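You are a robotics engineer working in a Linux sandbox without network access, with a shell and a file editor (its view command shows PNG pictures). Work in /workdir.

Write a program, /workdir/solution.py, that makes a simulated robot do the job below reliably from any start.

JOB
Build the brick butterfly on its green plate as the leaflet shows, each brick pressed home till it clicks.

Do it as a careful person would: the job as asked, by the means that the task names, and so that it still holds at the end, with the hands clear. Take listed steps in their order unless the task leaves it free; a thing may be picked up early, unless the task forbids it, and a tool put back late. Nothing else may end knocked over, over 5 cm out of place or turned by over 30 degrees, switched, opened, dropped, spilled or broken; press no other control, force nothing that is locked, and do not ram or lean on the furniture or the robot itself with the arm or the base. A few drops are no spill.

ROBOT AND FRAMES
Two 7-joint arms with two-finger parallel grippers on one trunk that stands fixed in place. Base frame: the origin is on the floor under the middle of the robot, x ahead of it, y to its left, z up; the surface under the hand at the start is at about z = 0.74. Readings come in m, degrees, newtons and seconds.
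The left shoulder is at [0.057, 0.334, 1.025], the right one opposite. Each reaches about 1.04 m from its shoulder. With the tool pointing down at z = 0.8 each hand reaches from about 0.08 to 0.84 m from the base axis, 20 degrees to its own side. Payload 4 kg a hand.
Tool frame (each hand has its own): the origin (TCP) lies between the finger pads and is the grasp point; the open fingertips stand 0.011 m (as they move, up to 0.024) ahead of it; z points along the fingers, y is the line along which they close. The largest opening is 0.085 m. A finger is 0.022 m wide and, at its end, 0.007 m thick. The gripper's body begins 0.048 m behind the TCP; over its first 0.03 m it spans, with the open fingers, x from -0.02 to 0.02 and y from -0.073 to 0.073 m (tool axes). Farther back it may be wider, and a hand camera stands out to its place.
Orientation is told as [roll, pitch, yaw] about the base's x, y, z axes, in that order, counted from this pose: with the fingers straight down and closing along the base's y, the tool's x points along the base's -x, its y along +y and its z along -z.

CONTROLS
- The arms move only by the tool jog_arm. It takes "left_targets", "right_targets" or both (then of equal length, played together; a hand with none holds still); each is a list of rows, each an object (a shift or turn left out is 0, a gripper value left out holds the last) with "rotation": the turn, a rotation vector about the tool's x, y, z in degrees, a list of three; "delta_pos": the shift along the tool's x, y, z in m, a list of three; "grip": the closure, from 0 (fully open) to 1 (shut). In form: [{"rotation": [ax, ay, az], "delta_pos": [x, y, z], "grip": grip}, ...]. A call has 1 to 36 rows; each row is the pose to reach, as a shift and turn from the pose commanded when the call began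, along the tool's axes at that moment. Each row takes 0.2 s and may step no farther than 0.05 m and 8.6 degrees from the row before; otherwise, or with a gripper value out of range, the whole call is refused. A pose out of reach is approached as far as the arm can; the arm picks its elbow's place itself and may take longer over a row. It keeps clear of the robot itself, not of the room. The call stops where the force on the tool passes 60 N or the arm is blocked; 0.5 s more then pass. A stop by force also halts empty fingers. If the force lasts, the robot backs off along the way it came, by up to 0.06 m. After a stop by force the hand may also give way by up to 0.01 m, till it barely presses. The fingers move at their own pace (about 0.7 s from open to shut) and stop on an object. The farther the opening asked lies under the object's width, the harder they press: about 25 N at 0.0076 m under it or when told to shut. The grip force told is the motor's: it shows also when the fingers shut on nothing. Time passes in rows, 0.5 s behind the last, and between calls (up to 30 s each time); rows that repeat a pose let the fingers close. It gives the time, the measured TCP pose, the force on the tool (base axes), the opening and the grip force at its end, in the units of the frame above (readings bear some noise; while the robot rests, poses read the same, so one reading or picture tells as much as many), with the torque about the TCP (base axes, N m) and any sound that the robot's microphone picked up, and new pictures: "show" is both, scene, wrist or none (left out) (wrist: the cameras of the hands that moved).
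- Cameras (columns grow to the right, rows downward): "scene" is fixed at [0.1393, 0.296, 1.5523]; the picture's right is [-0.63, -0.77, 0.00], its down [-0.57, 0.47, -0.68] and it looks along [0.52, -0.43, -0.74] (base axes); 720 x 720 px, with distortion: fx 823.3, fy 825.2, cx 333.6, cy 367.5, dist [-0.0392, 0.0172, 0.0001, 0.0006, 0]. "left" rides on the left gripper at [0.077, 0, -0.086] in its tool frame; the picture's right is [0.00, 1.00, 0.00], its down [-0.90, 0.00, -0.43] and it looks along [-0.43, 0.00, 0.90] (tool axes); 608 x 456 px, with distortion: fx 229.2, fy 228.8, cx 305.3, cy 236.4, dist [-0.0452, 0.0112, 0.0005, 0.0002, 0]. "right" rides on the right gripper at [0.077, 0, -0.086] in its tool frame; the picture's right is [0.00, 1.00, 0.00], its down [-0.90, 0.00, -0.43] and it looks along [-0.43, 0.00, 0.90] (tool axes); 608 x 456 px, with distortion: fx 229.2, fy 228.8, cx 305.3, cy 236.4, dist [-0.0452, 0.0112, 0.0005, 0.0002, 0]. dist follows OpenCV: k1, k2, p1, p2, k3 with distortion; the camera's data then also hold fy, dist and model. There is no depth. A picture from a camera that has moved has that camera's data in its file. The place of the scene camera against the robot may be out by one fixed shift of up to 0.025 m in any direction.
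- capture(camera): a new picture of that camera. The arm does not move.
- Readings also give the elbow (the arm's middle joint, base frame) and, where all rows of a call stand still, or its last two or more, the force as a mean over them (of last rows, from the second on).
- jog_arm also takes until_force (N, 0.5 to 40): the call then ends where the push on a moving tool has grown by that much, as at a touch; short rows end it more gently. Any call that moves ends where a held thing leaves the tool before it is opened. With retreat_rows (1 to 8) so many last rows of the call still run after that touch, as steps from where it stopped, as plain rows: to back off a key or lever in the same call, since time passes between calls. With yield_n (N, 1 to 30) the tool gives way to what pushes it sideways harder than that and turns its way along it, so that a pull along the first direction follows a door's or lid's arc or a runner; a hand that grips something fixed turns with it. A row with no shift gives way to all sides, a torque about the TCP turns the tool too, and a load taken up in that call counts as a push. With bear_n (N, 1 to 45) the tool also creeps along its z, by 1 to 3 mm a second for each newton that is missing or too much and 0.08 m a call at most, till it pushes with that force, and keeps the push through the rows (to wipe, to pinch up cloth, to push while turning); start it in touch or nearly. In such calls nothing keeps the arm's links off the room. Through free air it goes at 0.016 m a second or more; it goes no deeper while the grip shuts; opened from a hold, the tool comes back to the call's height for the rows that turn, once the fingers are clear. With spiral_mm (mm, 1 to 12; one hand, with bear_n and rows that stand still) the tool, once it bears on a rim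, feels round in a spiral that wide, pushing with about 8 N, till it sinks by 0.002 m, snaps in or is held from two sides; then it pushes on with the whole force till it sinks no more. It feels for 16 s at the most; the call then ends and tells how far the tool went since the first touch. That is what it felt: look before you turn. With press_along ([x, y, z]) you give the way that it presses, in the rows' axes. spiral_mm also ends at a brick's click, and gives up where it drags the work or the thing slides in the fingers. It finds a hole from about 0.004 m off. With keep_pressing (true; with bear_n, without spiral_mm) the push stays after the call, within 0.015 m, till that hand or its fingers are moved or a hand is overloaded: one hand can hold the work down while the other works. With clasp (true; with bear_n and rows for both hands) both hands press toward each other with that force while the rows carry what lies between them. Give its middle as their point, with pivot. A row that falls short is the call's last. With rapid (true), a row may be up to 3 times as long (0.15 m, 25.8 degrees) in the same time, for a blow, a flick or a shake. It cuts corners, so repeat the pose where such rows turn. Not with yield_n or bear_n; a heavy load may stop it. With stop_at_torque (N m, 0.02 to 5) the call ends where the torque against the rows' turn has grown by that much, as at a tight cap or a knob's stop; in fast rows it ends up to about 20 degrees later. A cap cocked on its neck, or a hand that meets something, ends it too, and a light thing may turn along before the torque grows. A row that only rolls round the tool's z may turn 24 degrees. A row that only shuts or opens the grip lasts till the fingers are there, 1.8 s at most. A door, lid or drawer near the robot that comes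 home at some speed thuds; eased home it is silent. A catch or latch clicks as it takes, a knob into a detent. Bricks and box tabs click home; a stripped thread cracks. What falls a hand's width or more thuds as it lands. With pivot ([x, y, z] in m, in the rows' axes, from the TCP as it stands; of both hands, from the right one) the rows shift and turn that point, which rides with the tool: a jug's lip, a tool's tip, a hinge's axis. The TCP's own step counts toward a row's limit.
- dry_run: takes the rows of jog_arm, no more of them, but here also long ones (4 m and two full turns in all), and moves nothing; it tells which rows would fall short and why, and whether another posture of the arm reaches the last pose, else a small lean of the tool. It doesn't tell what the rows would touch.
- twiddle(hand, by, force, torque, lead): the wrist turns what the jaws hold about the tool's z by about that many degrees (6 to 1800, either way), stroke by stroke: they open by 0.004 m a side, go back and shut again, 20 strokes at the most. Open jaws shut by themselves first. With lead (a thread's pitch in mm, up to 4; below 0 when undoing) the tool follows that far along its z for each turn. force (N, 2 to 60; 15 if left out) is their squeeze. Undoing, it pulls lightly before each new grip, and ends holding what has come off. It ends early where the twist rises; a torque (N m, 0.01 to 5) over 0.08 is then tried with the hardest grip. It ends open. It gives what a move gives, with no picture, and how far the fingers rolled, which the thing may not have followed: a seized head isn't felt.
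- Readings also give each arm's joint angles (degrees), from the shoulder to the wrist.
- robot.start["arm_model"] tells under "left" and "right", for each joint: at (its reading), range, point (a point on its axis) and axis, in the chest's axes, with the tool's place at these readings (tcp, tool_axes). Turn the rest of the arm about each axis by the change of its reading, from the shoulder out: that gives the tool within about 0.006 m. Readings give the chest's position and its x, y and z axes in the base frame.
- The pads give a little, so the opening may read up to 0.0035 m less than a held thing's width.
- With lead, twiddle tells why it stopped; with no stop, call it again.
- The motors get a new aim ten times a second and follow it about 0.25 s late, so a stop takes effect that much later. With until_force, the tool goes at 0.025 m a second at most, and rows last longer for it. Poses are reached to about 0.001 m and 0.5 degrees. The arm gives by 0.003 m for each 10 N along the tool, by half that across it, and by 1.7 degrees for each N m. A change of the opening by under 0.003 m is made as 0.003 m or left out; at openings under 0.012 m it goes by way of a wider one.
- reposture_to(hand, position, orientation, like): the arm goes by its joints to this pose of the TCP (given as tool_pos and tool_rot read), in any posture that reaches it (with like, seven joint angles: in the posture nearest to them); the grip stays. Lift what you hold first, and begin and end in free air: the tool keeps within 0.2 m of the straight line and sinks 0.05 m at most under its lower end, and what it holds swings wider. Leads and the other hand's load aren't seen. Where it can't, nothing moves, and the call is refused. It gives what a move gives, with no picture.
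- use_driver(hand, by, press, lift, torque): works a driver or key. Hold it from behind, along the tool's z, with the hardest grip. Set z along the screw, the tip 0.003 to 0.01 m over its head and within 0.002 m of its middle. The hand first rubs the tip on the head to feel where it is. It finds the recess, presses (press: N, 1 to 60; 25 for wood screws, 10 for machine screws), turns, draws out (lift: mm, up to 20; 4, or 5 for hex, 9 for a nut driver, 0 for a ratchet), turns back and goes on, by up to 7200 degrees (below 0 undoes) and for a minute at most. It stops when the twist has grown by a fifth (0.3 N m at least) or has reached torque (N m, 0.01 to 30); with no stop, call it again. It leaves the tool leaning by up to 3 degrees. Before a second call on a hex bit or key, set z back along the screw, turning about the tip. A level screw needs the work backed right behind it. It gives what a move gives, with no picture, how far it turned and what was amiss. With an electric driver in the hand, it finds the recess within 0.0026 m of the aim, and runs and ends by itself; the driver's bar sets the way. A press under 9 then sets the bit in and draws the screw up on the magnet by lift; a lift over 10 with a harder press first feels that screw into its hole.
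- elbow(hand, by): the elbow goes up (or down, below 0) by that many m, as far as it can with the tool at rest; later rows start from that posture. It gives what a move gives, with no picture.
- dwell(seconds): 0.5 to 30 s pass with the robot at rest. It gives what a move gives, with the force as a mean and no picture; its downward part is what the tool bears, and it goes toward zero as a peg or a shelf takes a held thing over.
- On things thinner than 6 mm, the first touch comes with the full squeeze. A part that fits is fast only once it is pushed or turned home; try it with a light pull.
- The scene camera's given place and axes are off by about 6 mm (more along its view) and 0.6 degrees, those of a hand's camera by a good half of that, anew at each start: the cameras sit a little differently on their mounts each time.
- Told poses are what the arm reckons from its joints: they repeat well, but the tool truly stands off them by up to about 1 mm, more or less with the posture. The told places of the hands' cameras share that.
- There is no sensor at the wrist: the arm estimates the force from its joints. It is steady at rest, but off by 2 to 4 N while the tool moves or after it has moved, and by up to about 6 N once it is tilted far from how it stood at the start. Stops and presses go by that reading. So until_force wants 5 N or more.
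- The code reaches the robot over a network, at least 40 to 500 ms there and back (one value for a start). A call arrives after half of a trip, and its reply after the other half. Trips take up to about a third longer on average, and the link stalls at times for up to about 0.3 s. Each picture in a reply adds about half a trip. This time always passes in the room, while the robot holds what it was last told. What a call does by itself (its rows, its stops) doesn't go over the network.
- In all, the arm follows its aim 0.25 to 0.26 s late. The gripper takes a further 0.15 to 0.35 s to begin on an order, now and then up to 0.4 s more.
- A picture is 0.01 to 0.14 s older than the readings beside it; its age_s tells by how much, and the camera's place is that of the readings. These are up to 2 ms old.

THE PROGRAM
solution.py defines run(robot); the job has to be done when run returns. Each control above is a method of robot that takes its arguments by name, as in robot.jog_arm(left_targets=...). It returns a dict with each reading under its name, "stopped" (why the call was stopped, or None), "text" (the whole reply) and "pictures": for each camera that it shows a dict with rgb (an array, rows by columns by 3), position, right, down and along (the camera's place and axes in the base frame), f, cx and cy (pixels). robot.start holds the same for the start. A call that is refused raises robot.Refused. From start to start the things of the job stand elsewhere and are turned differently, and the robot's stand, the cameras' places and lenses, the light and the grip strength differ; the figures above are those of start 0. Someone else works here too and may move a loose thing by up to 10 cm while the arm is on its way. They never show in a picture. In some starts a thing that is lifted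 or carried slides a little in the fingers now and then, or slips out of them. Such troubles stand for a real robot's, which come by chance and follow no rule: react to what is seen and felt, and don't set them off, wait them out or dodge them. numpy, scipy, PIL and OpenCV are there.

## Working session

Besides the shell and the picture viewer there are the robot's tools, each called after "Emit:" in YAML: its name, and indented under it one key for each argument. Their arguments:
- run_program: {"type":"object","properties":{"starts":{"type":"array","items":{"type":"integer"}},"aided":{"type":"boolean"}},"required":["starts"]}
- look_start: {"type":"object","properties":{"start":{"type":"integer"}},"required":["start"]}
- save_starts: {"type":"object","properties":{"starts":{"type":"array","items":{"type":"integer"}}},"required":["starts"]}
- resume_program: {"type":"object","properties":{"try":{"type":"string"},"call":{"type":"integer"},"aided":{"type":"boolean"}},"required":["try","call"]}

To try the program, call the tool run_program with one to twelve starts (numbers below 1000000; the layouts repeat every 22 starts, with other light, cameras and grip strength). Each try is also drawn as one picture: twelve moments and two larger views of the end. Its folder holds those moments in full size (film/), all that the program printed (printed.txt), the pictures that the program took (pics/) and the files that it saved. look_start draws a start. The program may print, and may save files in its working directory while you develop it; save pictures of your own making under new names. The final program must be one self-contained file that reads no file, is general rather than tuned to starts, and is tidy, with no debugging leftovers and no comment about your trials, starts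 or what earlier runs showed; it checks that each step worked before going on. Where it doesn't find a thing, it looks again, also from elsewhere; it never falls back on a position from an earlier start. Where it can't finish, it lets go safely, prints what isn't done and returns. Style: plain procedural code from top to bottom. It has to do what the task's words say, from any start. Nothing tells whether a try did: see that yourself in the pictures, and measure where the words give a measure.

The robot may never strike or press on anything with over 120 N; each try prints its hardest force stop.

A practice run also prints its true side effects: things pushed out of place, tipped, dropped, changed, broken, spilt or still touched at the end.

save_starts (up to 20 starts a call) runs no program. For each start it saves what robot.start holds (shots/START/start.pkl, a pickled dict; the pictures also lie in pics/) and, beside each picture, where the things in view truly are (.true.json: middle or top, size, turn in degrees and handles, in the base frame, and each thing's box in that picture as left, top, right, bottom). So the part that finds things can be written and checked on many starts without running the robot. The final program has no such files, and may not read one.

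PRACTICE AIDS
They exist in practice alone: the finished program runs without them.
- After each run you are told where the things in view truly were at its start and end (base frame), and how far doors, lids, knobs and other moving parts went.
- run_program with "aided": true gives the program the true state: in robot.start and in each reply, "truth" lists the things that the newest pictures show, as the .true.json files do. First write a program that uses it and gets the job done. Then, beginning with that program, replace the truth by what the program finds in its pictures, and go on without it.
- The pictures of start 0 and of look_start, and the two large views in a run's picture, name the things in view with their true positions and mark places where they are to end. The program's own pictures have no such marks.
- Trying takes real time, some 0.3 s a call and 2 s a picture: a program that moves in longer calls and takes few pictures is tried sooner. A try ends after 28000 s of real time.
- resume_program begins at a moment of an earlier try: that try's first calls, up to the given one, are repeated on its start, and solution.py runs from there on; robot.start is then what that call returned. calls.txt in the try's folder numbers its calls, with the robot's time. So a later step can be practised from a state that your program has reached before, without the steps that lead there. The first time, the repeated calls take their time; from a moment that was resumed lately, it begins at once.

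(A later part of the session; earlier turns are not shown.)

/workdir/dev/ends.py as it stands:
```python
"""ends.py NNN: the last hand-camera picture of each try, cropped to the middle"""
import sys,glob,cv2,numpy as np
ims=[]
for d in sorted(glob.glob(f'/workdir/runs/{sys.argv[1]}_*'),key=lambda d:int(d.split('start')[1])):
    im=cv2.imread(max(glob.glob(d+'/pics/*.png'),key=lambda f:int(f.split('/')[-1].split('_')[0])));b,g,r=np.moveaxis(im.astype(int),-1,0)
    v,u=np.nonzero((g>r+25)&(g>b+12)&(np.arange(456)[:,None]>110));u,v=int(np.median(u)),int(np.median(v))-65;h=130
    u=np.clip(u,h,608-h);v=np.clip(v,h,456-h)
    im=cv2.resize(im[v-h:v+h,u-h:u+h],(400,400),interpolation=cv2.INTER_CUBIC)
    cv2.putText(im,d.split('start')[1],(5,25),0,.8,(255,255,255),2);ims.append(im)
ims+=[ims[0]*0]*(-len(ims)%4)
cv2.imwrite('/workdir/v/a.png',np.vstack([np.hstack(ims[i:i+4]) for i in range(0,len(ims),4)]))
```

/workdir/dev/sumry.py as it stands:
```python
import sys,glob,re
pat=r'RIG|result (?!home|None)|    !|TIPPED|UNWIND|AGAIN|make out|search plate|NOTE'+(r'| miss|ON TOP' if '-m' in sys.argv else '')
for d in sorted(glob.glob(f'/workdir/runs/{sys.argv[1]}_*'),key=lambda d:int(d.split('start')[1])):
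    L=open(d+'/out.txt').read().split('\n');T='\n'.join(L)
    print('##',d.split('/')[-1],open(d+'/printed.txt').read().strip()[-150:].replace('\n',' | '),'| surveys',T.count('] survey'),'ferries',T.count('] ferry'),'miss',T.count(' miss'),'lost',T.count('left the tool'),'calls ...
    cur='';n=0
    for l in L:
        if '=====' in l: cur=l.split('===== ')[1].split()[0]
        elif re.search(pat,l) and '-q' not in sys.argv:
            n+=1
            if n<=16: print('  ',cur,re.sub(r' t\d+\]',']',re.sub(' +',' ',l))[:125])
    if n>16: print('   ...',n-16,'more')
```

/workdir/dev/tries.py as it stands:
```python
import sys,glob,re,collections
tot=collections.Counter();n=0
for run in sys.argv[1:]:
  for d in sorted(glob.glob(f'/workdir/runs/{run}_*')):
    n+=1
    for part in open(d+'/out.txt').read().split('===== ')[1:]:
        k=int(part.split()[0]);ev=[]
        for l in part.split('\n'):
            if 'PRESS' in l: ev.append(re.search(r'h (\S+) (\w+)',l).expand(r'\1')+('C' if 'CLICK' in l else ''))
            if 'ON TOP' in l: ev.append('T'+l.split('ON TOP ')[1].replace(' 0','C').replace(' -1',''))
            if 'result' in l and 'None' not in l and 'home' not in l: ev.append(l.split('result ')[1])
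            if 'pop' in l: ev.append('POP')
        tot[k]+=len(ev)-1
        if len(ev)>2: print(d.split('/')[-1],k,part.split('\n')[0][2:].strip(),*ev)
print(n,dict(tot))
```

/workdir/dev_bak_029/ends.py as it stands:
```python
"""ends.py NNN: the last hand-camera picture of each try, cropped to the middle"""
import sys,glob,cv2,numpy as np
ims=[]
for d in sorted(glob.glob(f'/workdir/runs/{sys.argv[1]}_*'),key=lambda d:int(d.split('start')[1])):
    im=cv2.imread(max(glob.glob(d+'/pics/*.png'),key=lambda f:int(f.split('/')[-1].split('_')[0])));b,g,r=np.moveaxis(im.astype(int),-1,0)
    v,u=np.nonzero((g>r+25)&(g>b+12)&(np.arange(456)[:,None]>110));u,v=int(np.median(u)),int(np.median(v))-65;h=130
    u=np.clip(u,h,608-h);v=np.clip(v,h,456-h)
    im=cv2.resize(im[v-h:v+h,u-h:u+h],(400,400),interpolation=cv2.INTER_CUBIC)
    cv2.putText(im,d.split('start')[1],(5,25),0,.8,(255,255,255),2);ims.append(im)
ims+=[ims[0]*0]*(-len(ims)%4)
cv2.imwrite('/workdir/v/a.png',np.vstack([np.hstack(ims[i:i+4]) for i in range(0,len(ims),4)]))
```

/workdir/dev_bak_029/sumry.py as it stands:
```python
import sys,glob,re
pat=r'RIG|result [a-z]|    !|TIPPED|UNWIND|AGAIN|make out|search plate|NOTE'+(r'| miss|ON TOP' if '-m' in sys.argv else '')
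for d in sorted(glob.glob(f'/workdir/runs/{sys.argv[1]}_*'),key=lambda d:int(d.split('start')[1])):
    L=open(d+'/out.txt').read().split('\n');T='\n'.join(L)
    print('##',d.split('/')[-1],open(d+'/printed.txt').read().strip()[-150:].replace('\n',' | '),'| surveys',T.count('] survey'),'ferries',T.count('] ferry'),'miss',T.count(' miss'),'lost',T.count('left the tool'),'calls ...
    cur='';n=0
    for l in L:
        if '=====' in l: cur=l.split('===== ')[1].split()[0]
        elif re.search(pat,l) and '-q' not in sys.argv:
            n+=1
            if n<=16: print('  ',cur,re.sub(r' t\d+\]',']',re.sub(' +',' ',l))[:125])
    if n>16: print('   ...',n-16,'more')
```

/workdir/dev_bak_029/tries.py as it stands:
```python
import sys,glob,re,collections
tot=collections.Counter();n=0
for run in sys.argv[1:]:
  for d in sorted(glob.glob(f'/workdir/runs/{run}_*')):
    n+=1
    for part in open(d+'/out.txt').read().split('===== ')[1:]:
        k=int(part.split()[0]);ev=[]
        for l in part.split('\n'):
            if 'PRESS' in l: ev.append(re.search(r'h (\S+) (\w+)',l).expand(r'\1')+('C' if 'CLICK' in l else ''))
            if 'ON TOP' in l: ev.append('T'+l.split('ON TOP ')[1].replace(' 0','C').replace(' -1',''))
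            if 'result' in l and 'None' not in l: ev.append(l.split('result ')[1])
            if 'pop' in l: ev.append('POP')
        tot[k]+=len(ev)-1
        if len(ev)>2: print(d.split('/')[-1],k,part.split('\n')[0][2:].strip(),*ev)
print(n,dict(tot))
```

View /workdir/v/a.png

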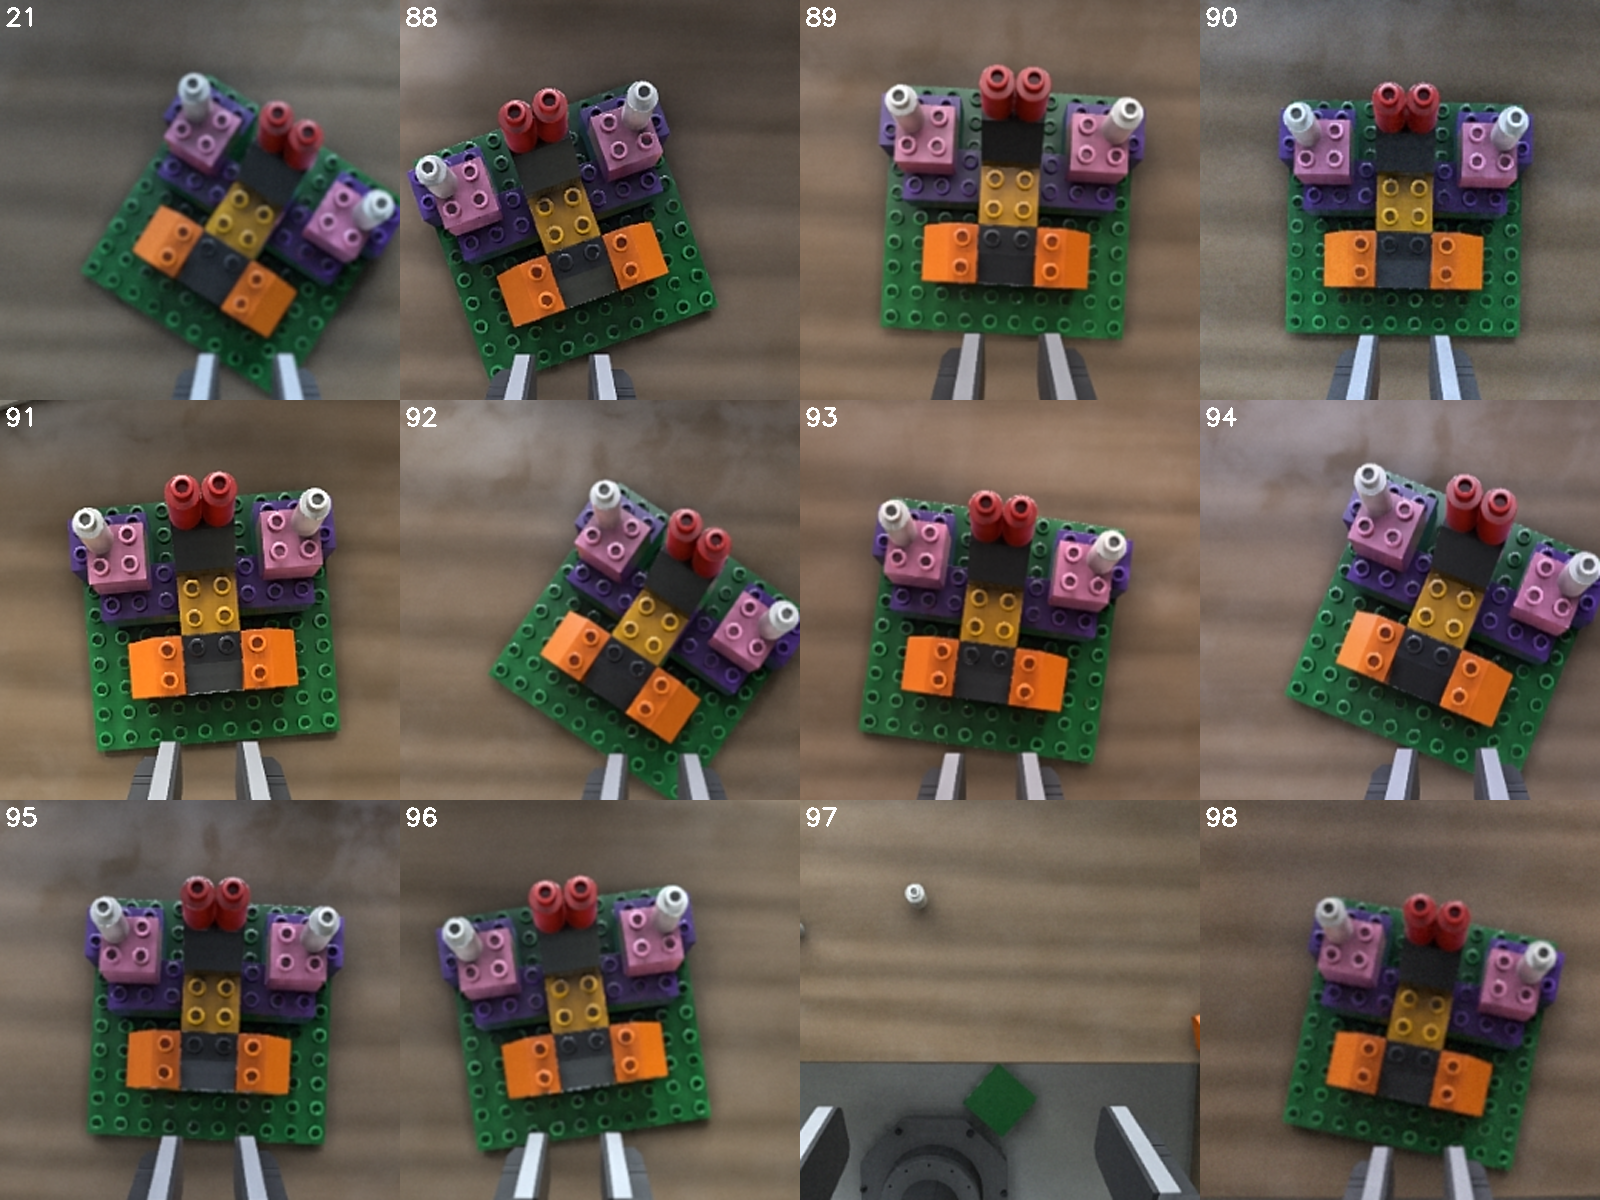

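Emit:
run_program:
  starts: [99,100,101,102,103,104,105,106,107,108,109,110]

```text
start 99: the program ran to its end; ended at 1544 s after 723 calls; force stops 0; side effects: none; picture: runs/035_start99/film.png
truly, at the start (base frame, m): green base plate middle [0.703, -0.21, 0.745], turned 91.0 degrees; black two-by-three brick middle [0.565, -0.323, 0.752], turned 163.0 degrees; black two-by-three brick middle [0.771, -0.614, 0.752], turned 148.0 degrees; purple two-by-three brick middle [0.783, -0.076, 0.752], turned -108.0 degrees; purple two-by-three brick middle [0.558, -0.093, 0.752], turned 174.0 degrees; orange two-by-two brick middle [0.548, -0.453, 0.752], turned 115.0 degrees; orange two-by-two brick middle [0.638, -0.333, 0.752], turned -155.0 degrees; purple two-by-three brick middle [0.855, -0.415, 0.752], turned 48.0 degrees; purple two-by-three brick middle [0.724, 0.004, 0.752], turned 105.0 degrees; orange two-by-two sloped brick middle [0.699, -0.425, 0.752], turned -66.0 degrees; orange two-by-two sloped brick middle [0.595, 0.054, 0.752], turned 117.0 degrees; pink two-by-two brick middle [0.696, -0.341, 0.752], turned 156.0 degrees; pink two-by-two brick middle [0.615, 0.292, 0.752], turned 88.0 degrees; black two-by-two sloped brick middle [0.66, -0.509, 0.752], turned -105.0 degrees; yellow two-by-two brick middle [0.762, -0.354, 0.752], turned 52.0 degrees; black two-by-two brick middle [0.685, 0.231, 0.752], turned -99.0 degrees
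truly, at the end (base frame, m): green base plate middle [0.674, -0.211, 0.745], turned 92.0 degrees; black two-by-three brick middle [0.698, -0.21, 0.758], turned -178.0 degrees; black two-by-three brick middle [0.65, -0.212, 0.758], turned -178.0 degrees; purple two-by-three brick middle [0.72, -0.153, 0.758], turned -88.0 degrees; purple two-by-three brick middle [0.689, -0.17, 0.758], turned -88.0 degrees; orange two-by-two brick middle [0.641, -0.18, 0.758], turned -178.0 degrees; orange two-by-two brick middle [0.644, -0.244, 0.758], turned -88.0 degrees; purple two-by-three brick middle [0.724, -0.265, 0.758], turned 92.0 degrees; purple two-by-three brick middle [0.692, -0.25, 0.758], turned -88.0 degrees; orange two-by-two sloped brick middle [0.641, -0.18, 0.777], turned 92.0 degrees; orange two-by-two sloped brick middle [0.644, -0.244, 0.777], turned -88.0 degrees; pink two-by-two brick middle [0.705, -0.161, 0.777], turned -178.0 degrees; pink two-by-two brick middle [0.708, -0.258, 0.777], turned 2.0 degrees; black two-by-two sloped brick middle [0.643, -0.212, 0.777], turned -178.0 degrees; yellow two-by-two brick middle [0.674, -0.211, 0.777], turned 2.0 degrees; black two-by-two brick middle [0.706, -0.21, 0.777], turned -178.0 degrees
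The butterfly is built.

start 100: the program ran to its end; ended at 1057 s after 587 calls; force stops 0; side effects: none; picture: runs/035_start100/film.png
truly, at the start (base frame, m): green base plate middle [0.702, -0.341, 0.745], turned -168.0 degrees; black two-by-three brick middle [0.784, -0.103, 0.752], turned -110.0 degrees; black two-by-three brick middle [0.811, -0.62, 0.752], turned 53.0 degrees; purple two-by-three brick middle [0.55, -0.062, 0.752], turned -31.0 degrees; purple two-by-three brick middle [0.709, -0.05, 0.752], turned -27.0 degrees; orange two-by-two brick middle [0.893, -0.479, 0.752], turned -132.0 degrees; orange two-by-two brick middle [0.55, -0.321, 0.752], turned -131.0 degrees; purple two-by-three brick middle [0.59, -0.491, 0.752], turned -7.0 degrees; purple two-by-three brick middle [0.549, 0.027, 0.752], turned 80.0 degrees; orange two-by-two sloped brick middle [0.693, -0.48, 0.752], turned 63.0 degrees; orange two-by-two sloped brick middle [0.737, -0.177, 0.752], turned 109.0 degrees; pink two-by-two brick middle [0.702, -0.555, 0.752], turned -107.0 degrees; pink two-by-two brick middle [0.784, 0.067, 0.752], turned 34.0 degrees; black two-by-two sloped brick middle [0.578, -0.682, 0.752], turned -179.0 degrees; yellow two-by-two brick middle [0.536, -0.417, 0.752], turned 99.0 degrees; black two-by-two brick middle [0.687, 0.042, 0.752], turned -122.0 degrees
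truly, at the end (base frame, m): green base plate middle [0.685, -0.344, 0.745], turned -169.0 degrees; black two-by-three brick middle [0.661, -0.348, 0.758], turned -169.0 degrees; purple two-by-three brick middle [0.708, -0.38, 0.758], turned -79.0 degrees; orange two-by-two brick middle [0.66, -0.381, 0.758], turned -169.0 degrees; orange two-by-two brick middle [0.648, -0.318, 0.758], turned -169.0 degrees; purple two-by-three brick middle [0.693, -0.301, 0.758], turned -79.0 degrees; purple two-by-three brick middle [0.722, -0.28, 0.758], turned 101.0 degrees; orange two-by-two sloped brick middle [0.648, -0.318, 0.777], turned 101.0 degrees; orange two-by-two sloped brick middle [0.66, -0.381, 0.777], turned -79.0 degrees; pink two-by-two brick middle [0.708, -0.29, 0.777], turned -79.0 degrees; pink two-by-two brick middle [0.725, -0.385, 0.777], turned 11.0 degrees; black two-by-two sloped brick middle [0.717, -0.338, 0.797], turned -169.0 degrees; yellow two-by-two brick middle [0.685, -0.344, 0.777], turned 100.0 degrees; black two-by-two brick middle [0.717, -0.338, 0.777], turned -169.0 degrees; white round brick middle [0.714, -0.281, 0.797], turned 147.0 degrees; white round brick middle [0.735, -0.391, 0.797], turned 17.0 degrees
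The butterfly is built.

start 101: the program ran to its end; ended at 1216 s after 651 calls; force stops 0; side effects: none; picture: runs/035_start101/film.png
truly, at the start (base frame, m): green base plate middle [0.716, -0.208, 0.745], turned 93.0 degrees; black two-by-three brick middle [0.686, 0.115, 0.752], turned 141.0 degrees; black two-by-three brick middle [0.539, -0.294, 0.752], turned 10.0 degrees; purple two-by-three brick middle [0.765, -0.076, 0.752], turned -113.0 degrees; purple two-by-three brick middle [0.787, 0.09, 0.752], turned 141.0 degrees; orange two-by-two brick middle [0.545, -0.413, 0.752], turned 12.0 degrees; orange two-by-two brick middle [0.568, -0.169, 0.752], turned -180.0 degrees; purple two-by-three brick middle [0.772, -0.367, 0.752], turned -60.0 degrees; purple two-by-three brick middle [0.58, 0.032, 0.752], turned 74.0 degrees; orange two-by-two sloped brick middle [0.552, -0.668, 0.752], turned 151.0 degrees; orange two-by-two sloped brick middle [0.695, -0.01, 0.752], turned 57.0 degrees; pink two-by-two brick middle [0.613, -0.423, 0.752], turned -26.0 degrees; pink two-by-two brick middle [0.725, 0.231, 0.752], turned -169.0 degrees; black two-by-two sloped brick middle [0.629, -0.578, 0.752], turned 95.0 degrees; yellow two-by-two brick middle [0.634, -0.348, 0.752], turned 161.0 degrees; black two-by-two brick middle [0.57, 0.195, 0.752], turned -45.0 degrees
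truly, at the end (base frame, m): green base plate middle [0.678, -0.207, 0.745], turned 93.0 degrees; black two-by-three brick middle [0.654, -0.208, 0.758], turned -177.0 degrees; purple two-by-three brick middle [0.723, -0.148, 0.758], turned -87.0 degrees; purple two-by-three brick middle [0.729, -0.26, 0.758], turned 93.0 degrees; orange two-by-two brick middle [0.645, -0.176, 0.758], turned 93.0 degrees; orange two-by-two brick middle [0.648, -0.24, 0.758], turned -87.0 degrees; purple two-by-three brick middle [0.696, -0.246, 0.758], turned 93.0 degrees; purple two-by-three brick middle [0.692, -0.166, 0.758], turned 93.0 degrees; orange two-by-two sloped brick middle [0.645, -0.176, 0.777], turned 93.0 degrees; orange two-by-two sloped brick middle [0.648, -0.24, 0.777], turned -87.0 degrees; pink two-by-two brick middle [0.708, -0.157, 0.777], turned 3.0 degrees; pink two-by-two brick middle [0.713, -0.253, 0.777], turned 93.0 degrees; black two-by-two sloped brick middle [0.646, -0.208, 0.777], turned -177.0 degrees; yellow two-by-two brick middle [0.678, -0.207, 0.777], turned -177.0 degrees; black two-by-two brick middle [0.71, -0.205, 0.777], turned -87.0 degrees; white round brick middle [0.721, -0.261, 0.797], turned 21.0 degrees
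The butterfly is built.

start 102: the program ran to its end; ended at 1211 s after 661 calls; force stops 0; side effects: none; picture: runs/035_start102/film.png
truly, at the start (base frame, m): green base plate middle [0.651, -0.212, 0.745], turned 33.0 degrees; black two-by-three brick middle [0.642, 0.257, 0.752], turned -164.0 degrees; black two-by-three brick middle [0.605, -0.444, 0.752], turned 63.0 degrees; purple two-by-three brick middle [0.639, 0.131, 0.752], turned 153.0 degrees; purple two-by-three brick middle [0.568, 0.159, 0.752], turned 107.0 degrees; orange two-by-two brick middle [0.801, -0.514, 0.752], turned -63.0 degrees; orange two-by-two brick middle [0.675, -0.369, 0.752], turned -33.0 degrees; purple two-by-three brick middle [0.652, -0.668, 0.752], turned -95.0 degrees; purple two-by-three brick middle [0.585, -0.053, 0.752], turned -76.0 degrees; orange two-by-two sloped brick middle [0.873, -0.453, 0.752], turned 160.0 degrees; orange two-by-two sloped brick middle [0.838, 0.175, 0.752], turned 66.0 degrees; pink two-by-two brick middle [0.747, -0.36, 0.752], turned 71.0 degrees; pink two-by-two brick middle [0.516, 0.069, 0.752], turned -176.0 degrees; black two-by-two sloped brick middle [0.667, -0.598, 0.752], turned 7.0 degrees; yellow two-by-two brick middle [0.801, -0.057, 0.752], turned 149.0 degrees; black two-by-two brick middle [0.721, 0.196, 0.752], turned 5.0 degrees
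truly, at the end (base frame, m): green base plate middle [0.651, -0.209, 0.745], turned 34.0 degrees; black two-by-three brick middle [0.631, -0.222, 0.758], turned -146.0 degrees; purple two-by-three brick middle [0.722, -0.228, 0.758], turned 124.0 degrees; purple two-by-three brick middle [0.659, -0.135, 0.758], turned 124.0 degrees; orange two-by-two brick middle [0.642, -0.253, 0.758], turned -146.0 degrees; orange two-by-two brick middle [0.606, -0.2, 0.758], turned -56.0 degrees; purple two-by-three brick middle [0.686, -0.233, 0.758], turned 124.0 degrees; purple two-by-three brick middle [0.641, -0.167, 0.758], turned 125.0 degrees; orange two-by-two sloped brick middle [0.606, -0.2, 0.777], turned 124.0 degrees; orange two-by-two sloped brick middle [0.642, -0.253, 0.777], turned -56.0 degrees; pink two-by-two brick middle [0.704, -0.23, 0.777], turned 125.0 degrees; pink two-by-two brick middle [0.65, -0.151, 0.777], turned -146.0 degrees; black two-by-two sloped brick middle [0.677, -0.191, 0.797], turned -146.0 degrees; yellow two-by-two brick middle [0.651, -0.209, 0.777], turned 125.0 degrees; black two-by-two brick middle [0.677, -0.191, 0.777], turned -56.0 degrees; white round brick middle [0.715, -0.232, 0.797], turned -102.0 degrees
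The butterfly is built.

start 103: the program ran to its end; ended at 1458 s after 682 calls; force stops 0; side effects: none; picture: runs/035_start103/film.png
truly, at the start (base frame, m): green base plate middle [0.73, -0.143, 0.745], turned 120.0 degrees; black two-by-three brick middle [0.566, 0.245, 0.752], turned -2.0 degrees; black two-by-three brick middle [0.551, -0.263, 0.752], turned 67.0 degrees; purple two-by-three brick middle [0.653, 0.265, 0.752], turned -62.0 degrees; purple two-by-three brick middle [0.61, 0.11, 0.752], turned 98.0 degrees; orange two-by-two brick middle [0.564, -0.523, 0.752], turned 125.0 degrees; orange two-by-two brick middle [0.761, -0.516, 0.752], turned -134.0 degrees; purple two-by-three brick middle [0.592, -0.364, 0.752], turned -157.0 degrees; purple two-by-three brick middle [0.784, 0.142, 0.752], turned 7.0 degrees; orange two-by-two sloped brick middle [0.668, -0.533, 0.752], turned 19.0 degrees; orange two-by-two sloped brick middle [0.552, 0.166, 0.752], turned 165.0 degrees; pink two-by-two brick middle [0.584, -0.099, 0.752], turned 22.0 degrees; pink two-by-two brick middle [0.546, -0.158, 0.752], turned -147.0 degrees; black two-by-two sloped brick middle [0.674, -0.361, 0.752], turned 54.0 degrees; yellow two-by-two brick middle [0.8, -0.421, 0.752], turned 173.0 degrees; black two-by-two brick middle [0.67, 0.16, 0.752], turned 7.0 degrees
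truly, at the end (base frame, m): green base plate middle [0.656, -0.155, 0.745], turned 120.0 degrees; black two-by-three brick middle [0.635, -0.167, 0.758], turned 30.0 degrees; black two-by-three brick middle [0.677, -0.144, 0.758], turned 30.0 degrees; purple two-by-three brick middle [0.67, -0.083, 0.758], turned -60.0 degrees; purple two-by-three brick middle [0.69, -0.182, 0.758], turned -60.0 degrees; orange two-by-two brick middle [0.612, -0.144, 0.758], turned 30.0 degrees; orange two-by-two brick middle [0.644, -0.199, 0.758], turned -150.0 degrees; purple two-by-three brick middle [0.65, -0.113, 0.758], turned 120.0 degrees; purple two-by-three brick middle [0.726, -0.18, 0.758], turned -60.0 degrees; orange two-by-two sloped brick middle [0.612, -0.144, 0.777], turned 120.0 degrees; orange two-by-two sloped brick middle [0.644, -0.199, 0.777], turned -60.0 degrees; pink two-by-two brick middle [0.66, -0.098, 0.777], turned 30.0 degrees; pink two-by-two brick middle [0.708, -0.181, 0.777], turned -150.0 degrees; black two-by-two sloped brick middle [0.628, -0.171, 0.777], turned -150.0 degrees; yellow two-by-two brick middle [0.656, -0.155, 0.777], turned -150.0 degrees; black two-by-two brick middle [0.684, -0.14, 0.777], turned 30.0 degrees
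The butterfly is built.

start 104: the program ran to its end; ended at 1204 s after 587 calls; force stops 0; side effects: none; picture: runs/035_start104/film.png
truly, at the start (base frame, m): green base plate middle [0.703, -0.26, 0.745], turned 91.0 degrees; black two-by-three brick middle [0.71, -0.01, 0.752], turned -47.0 degrees; black two-by-three brick middle [0.615, -0.553, 0.752], turned 68.0 degrees; purple two-by-three brick middle [0.549, -0.232, 0.752], turned 161.0 degrees; purple two-by-three brick middle [0.625, 0.11, 0.752], turned -28.0 degrees; orange two-by-two brick middle [0.659, -0.426, 0.752], turned -94.0 degrees; orange two-by-two brick middle [0.602, -0.445, 0.752], turned -123.0 degrees; purple two-by-three brick middle [0.564, -0.304, 0.752], turned 21.0 degrees; purple two-by-three brick middle [0.579, 0.024, 0.752], turned -19.0 degrees; orange two-by-two sloped brick middle [0.658, -0.733, 0.752], turned -134.0 degrees; orange two-by-two sloped brick middle [0.792, 0.014, 0.752], turned -145.0 degrees; pink two-by-two brick middle [0.536, -0.429, 0.752], turned -126.0 degrees; pink two-by-two brick middle [0.648, -0.073, 0.752], turned 177.0 degrees; black two-by-two sloped brick middle [0.743, -0.381, 0.752], turned -175.0 degrees; yellow two-by-two brick middle [0.725, -0.134, 0.752], turned 64.0 degrees; black two-by-two brick middle [0.593, -0.108, 0.752], turned -29.0 degrees
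truly, at the end (base frame, m): green base plate middle [0.687, -0.259, 0.745], turned 92.0 degrees; black two-by-three brick middle [0.663, -0.259, 0.758], turned 2.0 degrees; black two-by-three brick middle [0.711, -0.258, 0.758], turned 2.0 degrees; purple two-by-three brick middle [0.702, -0.218, 0.758], turned -88.0 degrees; purple two-by-three brick middle [0.736, -0.313, 0.758], turned -88.0 degrees; orange two-by-two brick middle [0.656, -0.291, 0.758], turned 2.0 degrees; orange two-by-two brick middle [0.654, -0.227, 0.758], turned -88.0 degrees; purple two-by-three brick middle [0.704, -0.298, 0.758], turned 92.0 degrees; purple two-by-three brick middle [0.733, -0.201, 0.758], turned -88.0 degrees; orange two-by-two sloped brick middle [0.654, -0.228, 0.777], turned 92.0 degrees; orange two-by-two sloped brick middle [0.656, -0.291, 0.777], turned -88.0 degrees; pink two-by-two brick middle [0.717, -0.21, 0.777], turned -88.0 degrees; pink two-by-two brick middle [0.72, -0.306, 0.777], turned -178.0 degrees; black two-by-two sloped brick middle [0.719, -0.258, 0.797], turned -179.0 degrees; yellow two-by-two brick middle [0.687, -0.258, 0.777], turned 2.0 degrees; black two-by-two brick middle [0.719, -0.258, 0.777], turned -89.0 degrees
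The butterfly is built.

start 105: the program ran to its end; ended at 1214 s after 625 calls; force stops 0; side effects: none; picture: runs/035_start105/film.png
truly, at the start (base frame, m): green base plate middle [0.711, -0.201, 0.745], turned 167.0 degrees; black two-by-three brick middle [0.813, 0.065, 0.752], turned 132.0 degrees; black two-by-three brick middle [0.574, -0.336, 0.752], turned 157.0 degrees; purple two-by-three brick middle [0.645, -0.027, 0.752], turned -126.0 degrees; purple two-by-three brick middle [0.741, 0.118, 0.752], turned -43.0 degrees; orange two-by-two brick middle [0.554, -0.678, 0.752], turned 61.0 degrees; orange two-by-two brick middle [0.786, -0.547, 0.752], turned 49.0 degrees; purple two-by-three brick middle [0.57, -0.424, 0.752], turned 148.0 degrees; purple two-by-three brick middle [0.655, 0.078, 0.752], turned -117.0 degrees; orange two-by-two sloped brick middle [0.652, -0.514, 0.752], turned 14.0 degrees; orange two-by-two sloped brick middle [0.569, 0.032, 0.752], turned -88.0 degrees; pink two-by-two brick middle [0.852, -0.517, 0.752], turned 76.0 degrees; pink two-by-two brick middle [0.604, 0.282, 0.752], turned 142.0 degrees; black two-by-two sloped brick middle [0.666, -0.42, 0.752], turned -129.0 degrees; yellow two-by-two brick middle [0.568, -0.555, 0.752], turned 107.0 degrees; black two-by-two brick middle [0.76, -0.061, 0.752], turned 32.0 degrees
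truly, at the end (base frame, m): green base plate middle [0.664, -0.202, 0.745], turned 167.0 degrees; black two-by-three brick middle [0.64, -0.197, 0.758], turned 167.0 degrees; black two-by-three brick middle [0.687, -0.207, 0.758], turned 167.0 degrees; purple two-by-three brick middle [0.67, -0.245, 0.758], turned -103.0 degrees; purple two-by-three brick middle [0.698, -0.267, 0.758], turned -103.0 degrees; orange two-by-two brick middle [0.64, -0.164, 0.758], turned 167.0 degrees; orange two-by-two brick middle [0.625, -0.226, 0.758], turned 167.0 degrees; purple two-by-three brick middle [0.688, -0.167, 0.758], turned -103.0 degrees; purple two-by-three brick middle [0.723, -0.158, 0.758], turned -103.0 degrees; orange two-by-two sloped brick middle [0.64, -0.164, 0.777], turned 77.0 degrees; orange two-by-two sloped brick middle [0.625, -0.226, 0.777], turned -103.0 degrees; pink two-by-two brick middle [0.706, -0.162, 0.777], turned 77.0 degrees; pink two-by-two brick middle [0.684, -0.256, 0.777], turned 77.0 degrees; black two-by-two sloped brick middle [0.632, -0.195, 0.777], turned 167.0 degrees; yellow two-by-two brick middle [0.664, -0.202, 0.777], turned 77.0 degrees; black two-by-two brick middle [0.695, -0.209, 0.777], turned -13.0 degrees
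The butterfly is built.

start 106: the program ran to its end; ended at 1397 s after 635 calls; force stops 0; side effects: none; picture: runs/035_start106/film.png
truly, at the start (base frame, m): green base plate middle [0.717, -0.186, 0.745], turned 91.0 degrees; black two-by-three brick middle [0.635, 0.136, 0.752], turned 138.0 degrees; black two-by-three brick middle [0.607, -0.341, 0.752], turned 153.0 degrees; purple two-by-three brick middle [0.727, 0.161, 0.752], turned -55.0 degrees; purple two-by-three brick middle [0.604, 0.217, 0.752], turned -97.0 degrees; orange two-by-two brick middle [0.602, -0.282, 0.752], turned -172.0 degrees; orange two-by-two brick middle [0.627, -0.615, 0.752], turned 77.0 degrees; purple two-by-three brick middle [0.629, -0.535, 0.752], turned 35.0 degrees; purple two-by-three brick middle [0.569, -0.112, 0.752], turned 164.0 degrees; orange two-by-two sloped brick middle [0.583, -0.181, 0.752], turned -134.0 degrees; orange two-by-two sloped brick middle [0.614, -0.054, 0.752], turned 109.0 degrees; pink two-by-two brick middle [0.782, -0.355, 0.752], turned 61.0 degrees; pink two-by-two brick middle [0.538, 0.216, 0.752], turned -57.0 degrees; black two-by-two sloped brick middle [0.56, -0.545, 0.752], turned -85.0 degrees; yellow two-by-two brick middle [0.641, -0.43, 0.752], turned -104.0 degrees; black two-by-two brick middle [0.735, 0.016, 0.752], turned -53.0 degrees
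truly, at the end (base frame, m): green base plate middle [0.668, -0.183, 0.745], turned 91.0 degrees; black two-by-three brick middle [0.644, -0.184, 0.758], turned -179.0 degrees; black two-by-three brick middle [0.692, -0.183, 0.758], turned -179.0 degrees; purple two-by-three brick middle [0.717, -0.238, 0.758], turned -89.0 degrees; purple two-by-three brick middle [0.715, -0.126, 0.758], turned -89.0 degrees; orange two-by-two brick middle [0.635, -0.152, 0.758], turned 1.0 degrees; orange two-by-two brick middle [0.637, -0.216, 0.758], turned -179.0 degrees; purple two-by-three brick middle [0.685, -0.223, 0.758], turned 91.0 degrees; purple two-by-three brick middle [0.683, -0.143, 0.758], turned -89.0 degrees; orange two-by-two sloped brick middle [0.635, -0.152, 0.777], turned 91.0 degrees; orange two-by-two sloped brick middle [0.637, -0.216, 0.777], turned -89.0 degrees; pink two-by-two brick middle [0.699, -0.134, 0.777], turned 91.0 degrees; pink two-by-two brick middle [0.701, -0.23, 0.777], turned -89.0 degrees; black two-by-two sloped brick middle [0.7, -0.182, 0.797], turned -179.0 degrees; yellow two-by-two brick middle [0.668, -0.183, 0.777], turned -89.0 degrees; black two-by-two brick middle [0.7, -0.182, 0.777], turned -89.0 degrees
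The butterfly is built.

start 107: the program ran to its end; ended at 1279 s after 633 calls; force stops 0; side effects: none; picture: runs/035_start107/film.png
truly, at the start (base frame, m): green base plate middle [0.703, -0.122, 0.745], turned -170.0 degrees; black two-by-three brick middle [0.616, 0.151, 0.752], turned 106.0 degrees; black two-by-three brick middle [0.729, -0.351, 0.752], turned 129.0 degrees; purple two-by-three brick middle [0.73, 0.11, 0.752], turned -113.0 degrees; purple two-by-three brick middle [0.636, 0.023, 0.752], turned 162.0 degrees; orange two-by-two brick middle [0.784, -0.253, 0.752], turned 161.0 degrees; orange two-by-two brick middle [0.664, -0.295, 0.752], turned 23.0 degrees; purple two-by-three brick middle [0.57, -0.035, 0.752], turned 80.0 degrees; purple two-by-three brick middle [0.845, 0.246, 0.752], turned -44.0 degrees; orange two-by-two sloped brick middle [0.568, -0.195, 0.752], turned -35.0 degrees; orange two-by-two sloped brick middle [0.831, 0.009, 0.752], turned -26.0 degrees; pink two-by-two brick middle [0.644, -0.38, 0.752], turned -100.0 degrees; pink two-by-two brick middle [0.775, 0.407, 0.752], turned 30.0 degrees; black two-by-two sloped brick middle [0.559, -0.511, 0.752], turned 6.0 degrees; yellow two-by-two brick middle [0.594, -0.614, 0.752], turned -170.0 degrees; black two-by-two brick middle [0.572, 0.268, 0.752], turned 55.0 degrees
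truly, at the end (base frame, m): green base plate middle [0.661, -0.142, 0.745], turned -170.0 degrees; black two-by-three brick middle [0.638, -0.146, 0.758], turned -170.0 degrees; purple two-by-three brick middle [0.698, -0.078, 0.758], turned -80.0 degrees; purple two-by-three brick middle [0.684, -0.178, 0.758], turned -80.0 degrees; orange two-by-two brick middle [0.635, -0.179, 0.758], turned -79.0 degrees; orange two-by-two brick middle [0.624, -0.116, 0.758], turned 100.0 degrees; purple two-by-three brick middle [0.67, -0.1, 0.758], turned 100.0 degrees; purple two-by-three brick middle [0.719, -0.188, 0.758], turned -80.0 degrees; orange two-by-two sloped brick middle [0.624, -0.116, 0.777], turned 101.0 degrees; orange two-by-two sloped brick middle [0.635, -0.179, 0.777], turned -79.0 degrees; pink two-by-two brick middle [0.684, -0.089, 0.777], turned -80.0 degrees; pink two-by-two brick middle [0.701, -0.183, 0.777], turned -80.0 degrees; black two-by-two sloped brick middle [0.693, -0.136, 0.797], turned -169.0 degrees; yellow two-by-two brick middle [0.661, -0.142, 0.777], turned 101.0 degrees; black two-by-two brick middle [0.693, -0.136, 0.777], turned 11.0 degrees; white round brick middle [0.711, -0.19, 0.797], turned 157.0 degrees
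The butterfly is built.

start 108: the program ran to its end; ended at 1468 s after 670 calls; force stops 0; side effects: none; picture: runs/035_start108/film.png
truly, at the start (base frame, m): green base plate middle [0.782, -0.27, 0.745], turned -176.0 degrees; black two-by-three brick middle [0.807, -0.082, 0.752], turned -168.0 degrees; black two-by-three brick middle [0.758, -0.482, 0.752], turned -14.0 degrees; purple two-by-three brick middle [0.688, 0.108, 0.752], turned -14.0 degrees; purple two-by-three brick middle [0.742, 0.239, 0.752], turned -8.0 degrees; orange two-by-two brick middle [0.676, -0.77, 0.752], turned 58.0 degrees; orange two-by-two brick middle [0.633, -0.277, 0.752], turned 99.0 degrees; purple two-by-three brick middle [0.764, -0.572, 0.752], turned -54.0 degrees; purple two-by-three brick middle [0.635, -0.175, 0.752], turned -173.0 degrees; orange two-by-two sloped brick middle [0.559, -0.273, 0.752], turned 42.0 degrees; orange two-by-two sloped brick middle [0.7, -0.022, 0.752], turned -87.0 degrees; pink two-by-two brick middle [0.656, -0.535, 0.752], turned 62.0 degrees; pink two-by-two brick middle [0.591, -0.07, 0.752], turned -18.0 degrees; black two-by-two sloped brick middle [0.653, -0.436, 0.752], turned -115.0 degrees; yellow two-by-two brick middle [0.644, -0.685, 0.752], turned -141.0 degrees; black two-by-two brick middle [0.701, -0.079, 0.752], turned 21.0 degrees
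truly, at the end (base frame, m): green base plate middle [0.698, -0.287, 0.745], turned -176.0 degrees; black two-by-three brick middle [0.674, -0.289, 0.758], turned -176.0 degrees; purple two-by-three brick middle [0.742, -0.228, 0.758], turned -86.0 degrees; purple two-by-three brick middle [0.749, -0.34, 0.758], turned -86.0 degrees; orange two-by-two brick middle [0.668, -0.321, 0.758], turned 4.0 degrees; orange two-by-two brick middle [0.664, -0.257, 0.758], turned -176.0 degrees; purple two-by-three brick middle [0.716, -0.326, 0.758], turned -86.0 degrees; purple two-by-three brick middle [0.711, -0.246, 0.758], turned -86.0 degrees; orange two-by-two sloped brick middle [0.664, -0.258, 0.777], turned 94.0 degrees; orange two-by-two sloped brick middle [0.668, -0.321, 0.777], turned -86.0 degrees; pink two-by-two brick middle [0.733, -0.333, 0.777], turned 94.0 degrees; pink two-by-two brick middle [0.727, -0.237, 0.777], turned 4.0 degrees; black two-by-two sloped brick middle [0.73, -0.285, 0.797], turned -176.0 degrees; yellow two-by-two brick middle [0.698, -0.287, 0.777], turned -86.0 degrees; black two-by-two brick middle [0.73, -0.285, 0.777], turned 4.0 degrees; white round brick middle [0.734, -0.229, 0.797], turned -69.0 degrees
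The butterfly is built.

start 109: the program ran to its end; ended at 1495 s after 691 calls; force stops 0; side effects: none; picture: runs/035_start109/film.png
truly, at the start (base frame, m): green base plate middle [0.678, -0.14, 0.745], turned 57.0 degrees; black two-by-three brick middle [0.564, 0.289, 0.752], turned 134.0 degrees; black two-by-three brick middle [0.655, 0.096, 0.752], turned 39.0 degrees; purple two-by-three brick middle [0.734, 0.301, 0.752], turned 61.0 degrees; purple two-by-three brick middle [0.576, 0.095, 0.752], turned 33.0 degrees; orange two-by-two brick middle [0.868, -0.218, 0.752], turned 101.0 degrees; orange two-by-two brick middle [0.736, -0.399, 0.752], turned 97.0 degrees; purple two-by-three brick middle [0.82, -0.434, 0.752], turned -88.0 degrees; purple two-by-three brick middle [0.717, 0.182, 0.752], turned -85.0 degrees; orange two-by-two sloped brick middle [0.638, -0.391, 0.752], turned 138.0 degrees; orange two-by-two sloped brick middle [0.836, 0.083, 0.752], turned -19.0 degrees; pink two-by-two brick middle [0.674, -0.63, 0.752], turned 113.0 degrees; pink two-by-two brick middle [0.601, 0.219, 0.752], turned 38.0 degrees; black two-by-two sloped brick middle [0.538, -0.396, 0.752], turned 65.0 degrees; yellow two-by-two brick middle [0.75, 0.058, 0.752], turned 136.0 degrees; black two-by-two brick middle [0.527, -0.142, 0.752], turned 176.0 degrees
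truly, at the end (base frame, m): green base plate middle [0.649, -0.181, 0.745], turned 58.0 degrees; black two-by-three brick middle [0.629, -0.168, 0.758], turned 148.0 degrees; black two-by-three brick middle [0.67, -0.193, 0.758], turned -32.0 degrees; purple two-by-three brick middle [0.72, -0.158, 0.758], turned 58.0 degrees; purple two-by-three brick middle [0.661, -0.254, 0.758], turned 58.0 degrees; orange two-by-two brick middle [0.605, -0.191, 0.758], turned 148.0 degrees; orange two-by-two brick middle [0.639, -0.137, 0.758], turned 149.0 degrees; purple two-by-three brick middle [0.684, -0.155, 0.758], turned 58.0 degrees; purple two-by-three brick middle [0.642, -0.223, 0.758], turned 58.0 degrees; orange two-by-two sloped brick middle [0.639, -0.137, 0.777], turned 59.0 degrees; orange two-by-two sloped brick middle [0.605, -0.191, 0.777], turned -122.0 degrees; pink two-by-two brick middle [0.702, -0.157, 0.777], turned -32.0 degrees; pink two-by-two brick middle [0.651, -0.239, 0.777], turned -32.0 degrees; black two-by-two sloped brick middle [0.622, -0.164, 0.777], turned 148.0 degrees; yellow two-by-two brick middle [0.649, -0.181, 0.777], turned 58.0 degrees; black two-by-two brick middle [0.677, -0.198, 0.777], turned 148.0 degrees
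The butterfly is built.

start 110: the program ran to its end; ended at 1351 s after 730 calls; force stops 0; side effects: none; picture: runs/035_start110/film.png
truly, at the start (base frame, m): green base plate middle [0.784, -0.202, 0.745], turned -165.0 degrees; black two-by-three brick middle [0.591, -0.06, 0.752], turned 28.0 degrees; black two-by-three brick middle [0.686, -0.644, 0.752], turned 127.0 degrees; purple two-by-three brick middle [0.667, 0.04, 0.752], turned -27.0 degrees; purple two-by-three brick middle [0.802, 0.19, 0.752], turned -77.0 degrees; orange two-by-two brick middle [0.636, -0.415, 0.752], turned 95.0 degrees; orange two-by-two brick middle [0.702, -0.405, 0.752], turned -82.0 degrees; purple two-by-three brick middle [0.654, -0.494, 0.752], turned -5.0 degrees; purple two-by-three brick middle [0.53, 0.137, 0.752], turned 74.0 degrees; orange two-by-two sloped brick middle [0.551, -0.475, 0.752], turned 41.0 degrees; orange two-by-two sloped brick middle [0.781, -0.044, 0.752], turned -37.0 degrees; pink two-by-two brick middle [0.749, -0.346, 0.752], turned 111.0 degrees; pink two-by-two brick middle [0.744, 0.108, 0.752], turned 88.0 degrees; black two-by-two sloped brick middle [0.567, -0.558, 0.752], turned -23.0 degrees; yellow two-by-two brick middle [0.569, -0.34, 0.752], turned 174.0 degrees; black two-by-two brick middle [0.543, -0.256, 0.752], turned -104.0 degrees
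truly, at the end (base frame, m): green base plate middle [0.688, -0.221, 0.745], turned -164.0 degrees; black two-by-three brick middle [0.665, -0.228, 0.758], turned -164.0 degrees; purple two-by-three brick middle [0.719, -0.154, 0.758], turned -74.0 degrees; purple two-by-three brick middle [0.75, -0.261, 0.758], turned -74.0 degrees; orange two-by-two brick middle [0.667, -0.26, 0.758], turned 16.0 degrees; orange two-by-two brick middle [0.649, -0.199, 0.758], turned -164.0 degrees; purple two-by-three brick middle [0.693, -0.178, 0.758], turned -74.0 degrees; purple two-by-three brick middle [0.715, -0.255, 0.758], turned -74.0 degrees; orange two-by-two sloped brick middle [0.649, -0.199, 0.777], turned 106.0 degrees; orange two-by-two sloped brick middle [0.667, -0.261, 0.777], turned -74.0 degrees; pink two-by-two brick middle [0.706, -0.166, 0.777], turned 106.0 degrees; pink two-by-two brick middle [0.732, -0.258, 0.777], turned 106.0 degrees; black two-by-two sloped brick middle [0.658, -0.23, 0.777], turned -164.0 degrees; yellow two-by-two brick middle [0.688, -0.221, 0.777], turned -164.0 degrees; white round brick middle [0.742, -0.264, 0.797], turned 88.0 degrees; white round brick middle [0.711, -0.156, 0.797], turned 154.0 degrees
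The butterfly is built.
```

```bash
cd /workdir; python dev/tries.py 035 | cut -c1-260; python dev/sumry.py 035 | cut -c1-170 | head -90; python dev/ends.py 035
```

```text
035_start102 10 pink 2x2 3.9 POP 0.0 T-0.1C
035_start105 12 black slope 4.2 0.1C POP
035_start105 13 yellow 2x2 4.3 3.9 -0.2C
035_start107 15 white round 4.4 4.0 -0.2C
035_start108 12 black slope 19.6 19.6 19.6 0.3C
035_start99 18 red round lost 4.9 -0.3C
12 {0: 0, 1: 0, 2: 0, 3: 1, 4: 0, 5: 1, 6: 1, 7: 1, 8: 1, 9: 1, 10: 5, 11: 2, 12: 7, 13: 4, 14: 0, 15: 5, 16: 2, 17: 3, 18: 6, 19: 4}
## 035_start99 The butterfly is built. | surveys 4 ferries 10 miss 2 lost 2 calls [722 t1538
   5 [185] make out orange
   18 [557] ! right stopped in row 5 (right hand): the held thing left the tool; the commanded pose is now the measured one off 21.
   18 [593] search plate [ 703.37 -146.74 753.3 ] 0.12
   18 [610] ! right stopped in row 20 (right hand): the held thing left the tool; the commanded pose is now the measured one off 12
   18 [613] result lost
   18 [646] search plate [ 697.26 -122.69 834.3 ] 0.14
## 035_start100 The butterfly is built. | surveys 1 ferries 8 miss 2 lost 0 calls [586 t1052
## 035_start101 The butterfly is built. | surveys 2 ferries 11 miss 1 lost 0 calls [650 t1211
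   1 [89] make out black
   16 [540] result askew
## 035_start102 The butterfly is built. | surveys 2 ferries 10 miss 4 lost 0 calls [660 t1206
   4 [152] make out orange
   10 [381] ! right heard: pop off 0.3
   17 [570] result askew
## 035_start103 The butterfly is built. | surveys 2 ferries 13 miss 3 lost 1 calls [681 t1452
   8 [306] result askew
   14 [478] ! right stopped in row 19 (right hand): the held thing left the tool; the commanded pose is now the measured one off 0.
   14 [514] search plate [ 708.17 -269.1 759.8 ] 0.68
## 035_start104 The butterfly is built. | surveys 1 ferries 8 miss 1 lost 0 calls [586 t1199
   7 [233] result askew
## 035_start105 The butterfly is built. | surveys 1 ferries 9 miss 5 lost 0 calls [624 t1209
   12 [423] ! right heard: pop, click off 0.4
## 035_start106 The butterfly is built. | surveys 2 ferries 11 miss 1 lost 0 calls [634 t1391
   5 [203] make out orange
## 035_start107 The butterfly is built. | surveys 1 ferries 12 miss 3 lost 0 calls [632 t1274
## 035_start108 The butterfly is built. | surveys 2 ferries 9 miss 7 lost 0 calls [669 t1462
   5 [257] result askew
## 035_start109 The butterfly is built. | surveys 2 ferries 14 miss 1 lost 0 calls [690 t1490
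   7 [284] make out purple
   17 [595] result askew
## 035_start110 The butterfly is built. | surveys 3 ferries 8 miss 4 lost 0 calls [729 t1346
   1 [94] make out black | slope [ 740. -466. 751.] up [ 0.03 -0. 1. ] sc 32.1 sh 0.78 | slope [ 740. -466. 751.] up [ 0.03 -0. 1.
   4 [215] search plate [ 575.25 -336.83 758.9 ] 0.34
   4 [227] make out orange | 2x2 [ 702. -405. 752.] up [0.01 0. 1. ] sc 49.1 sh 0.79 | 2x2 [ 702. -405. 752.] up [0.01 0. 1. ] sc 
   5 [281] search plate [ 574.87 -336.33 755.9 ] 0.37
   10 [431] result askew
```

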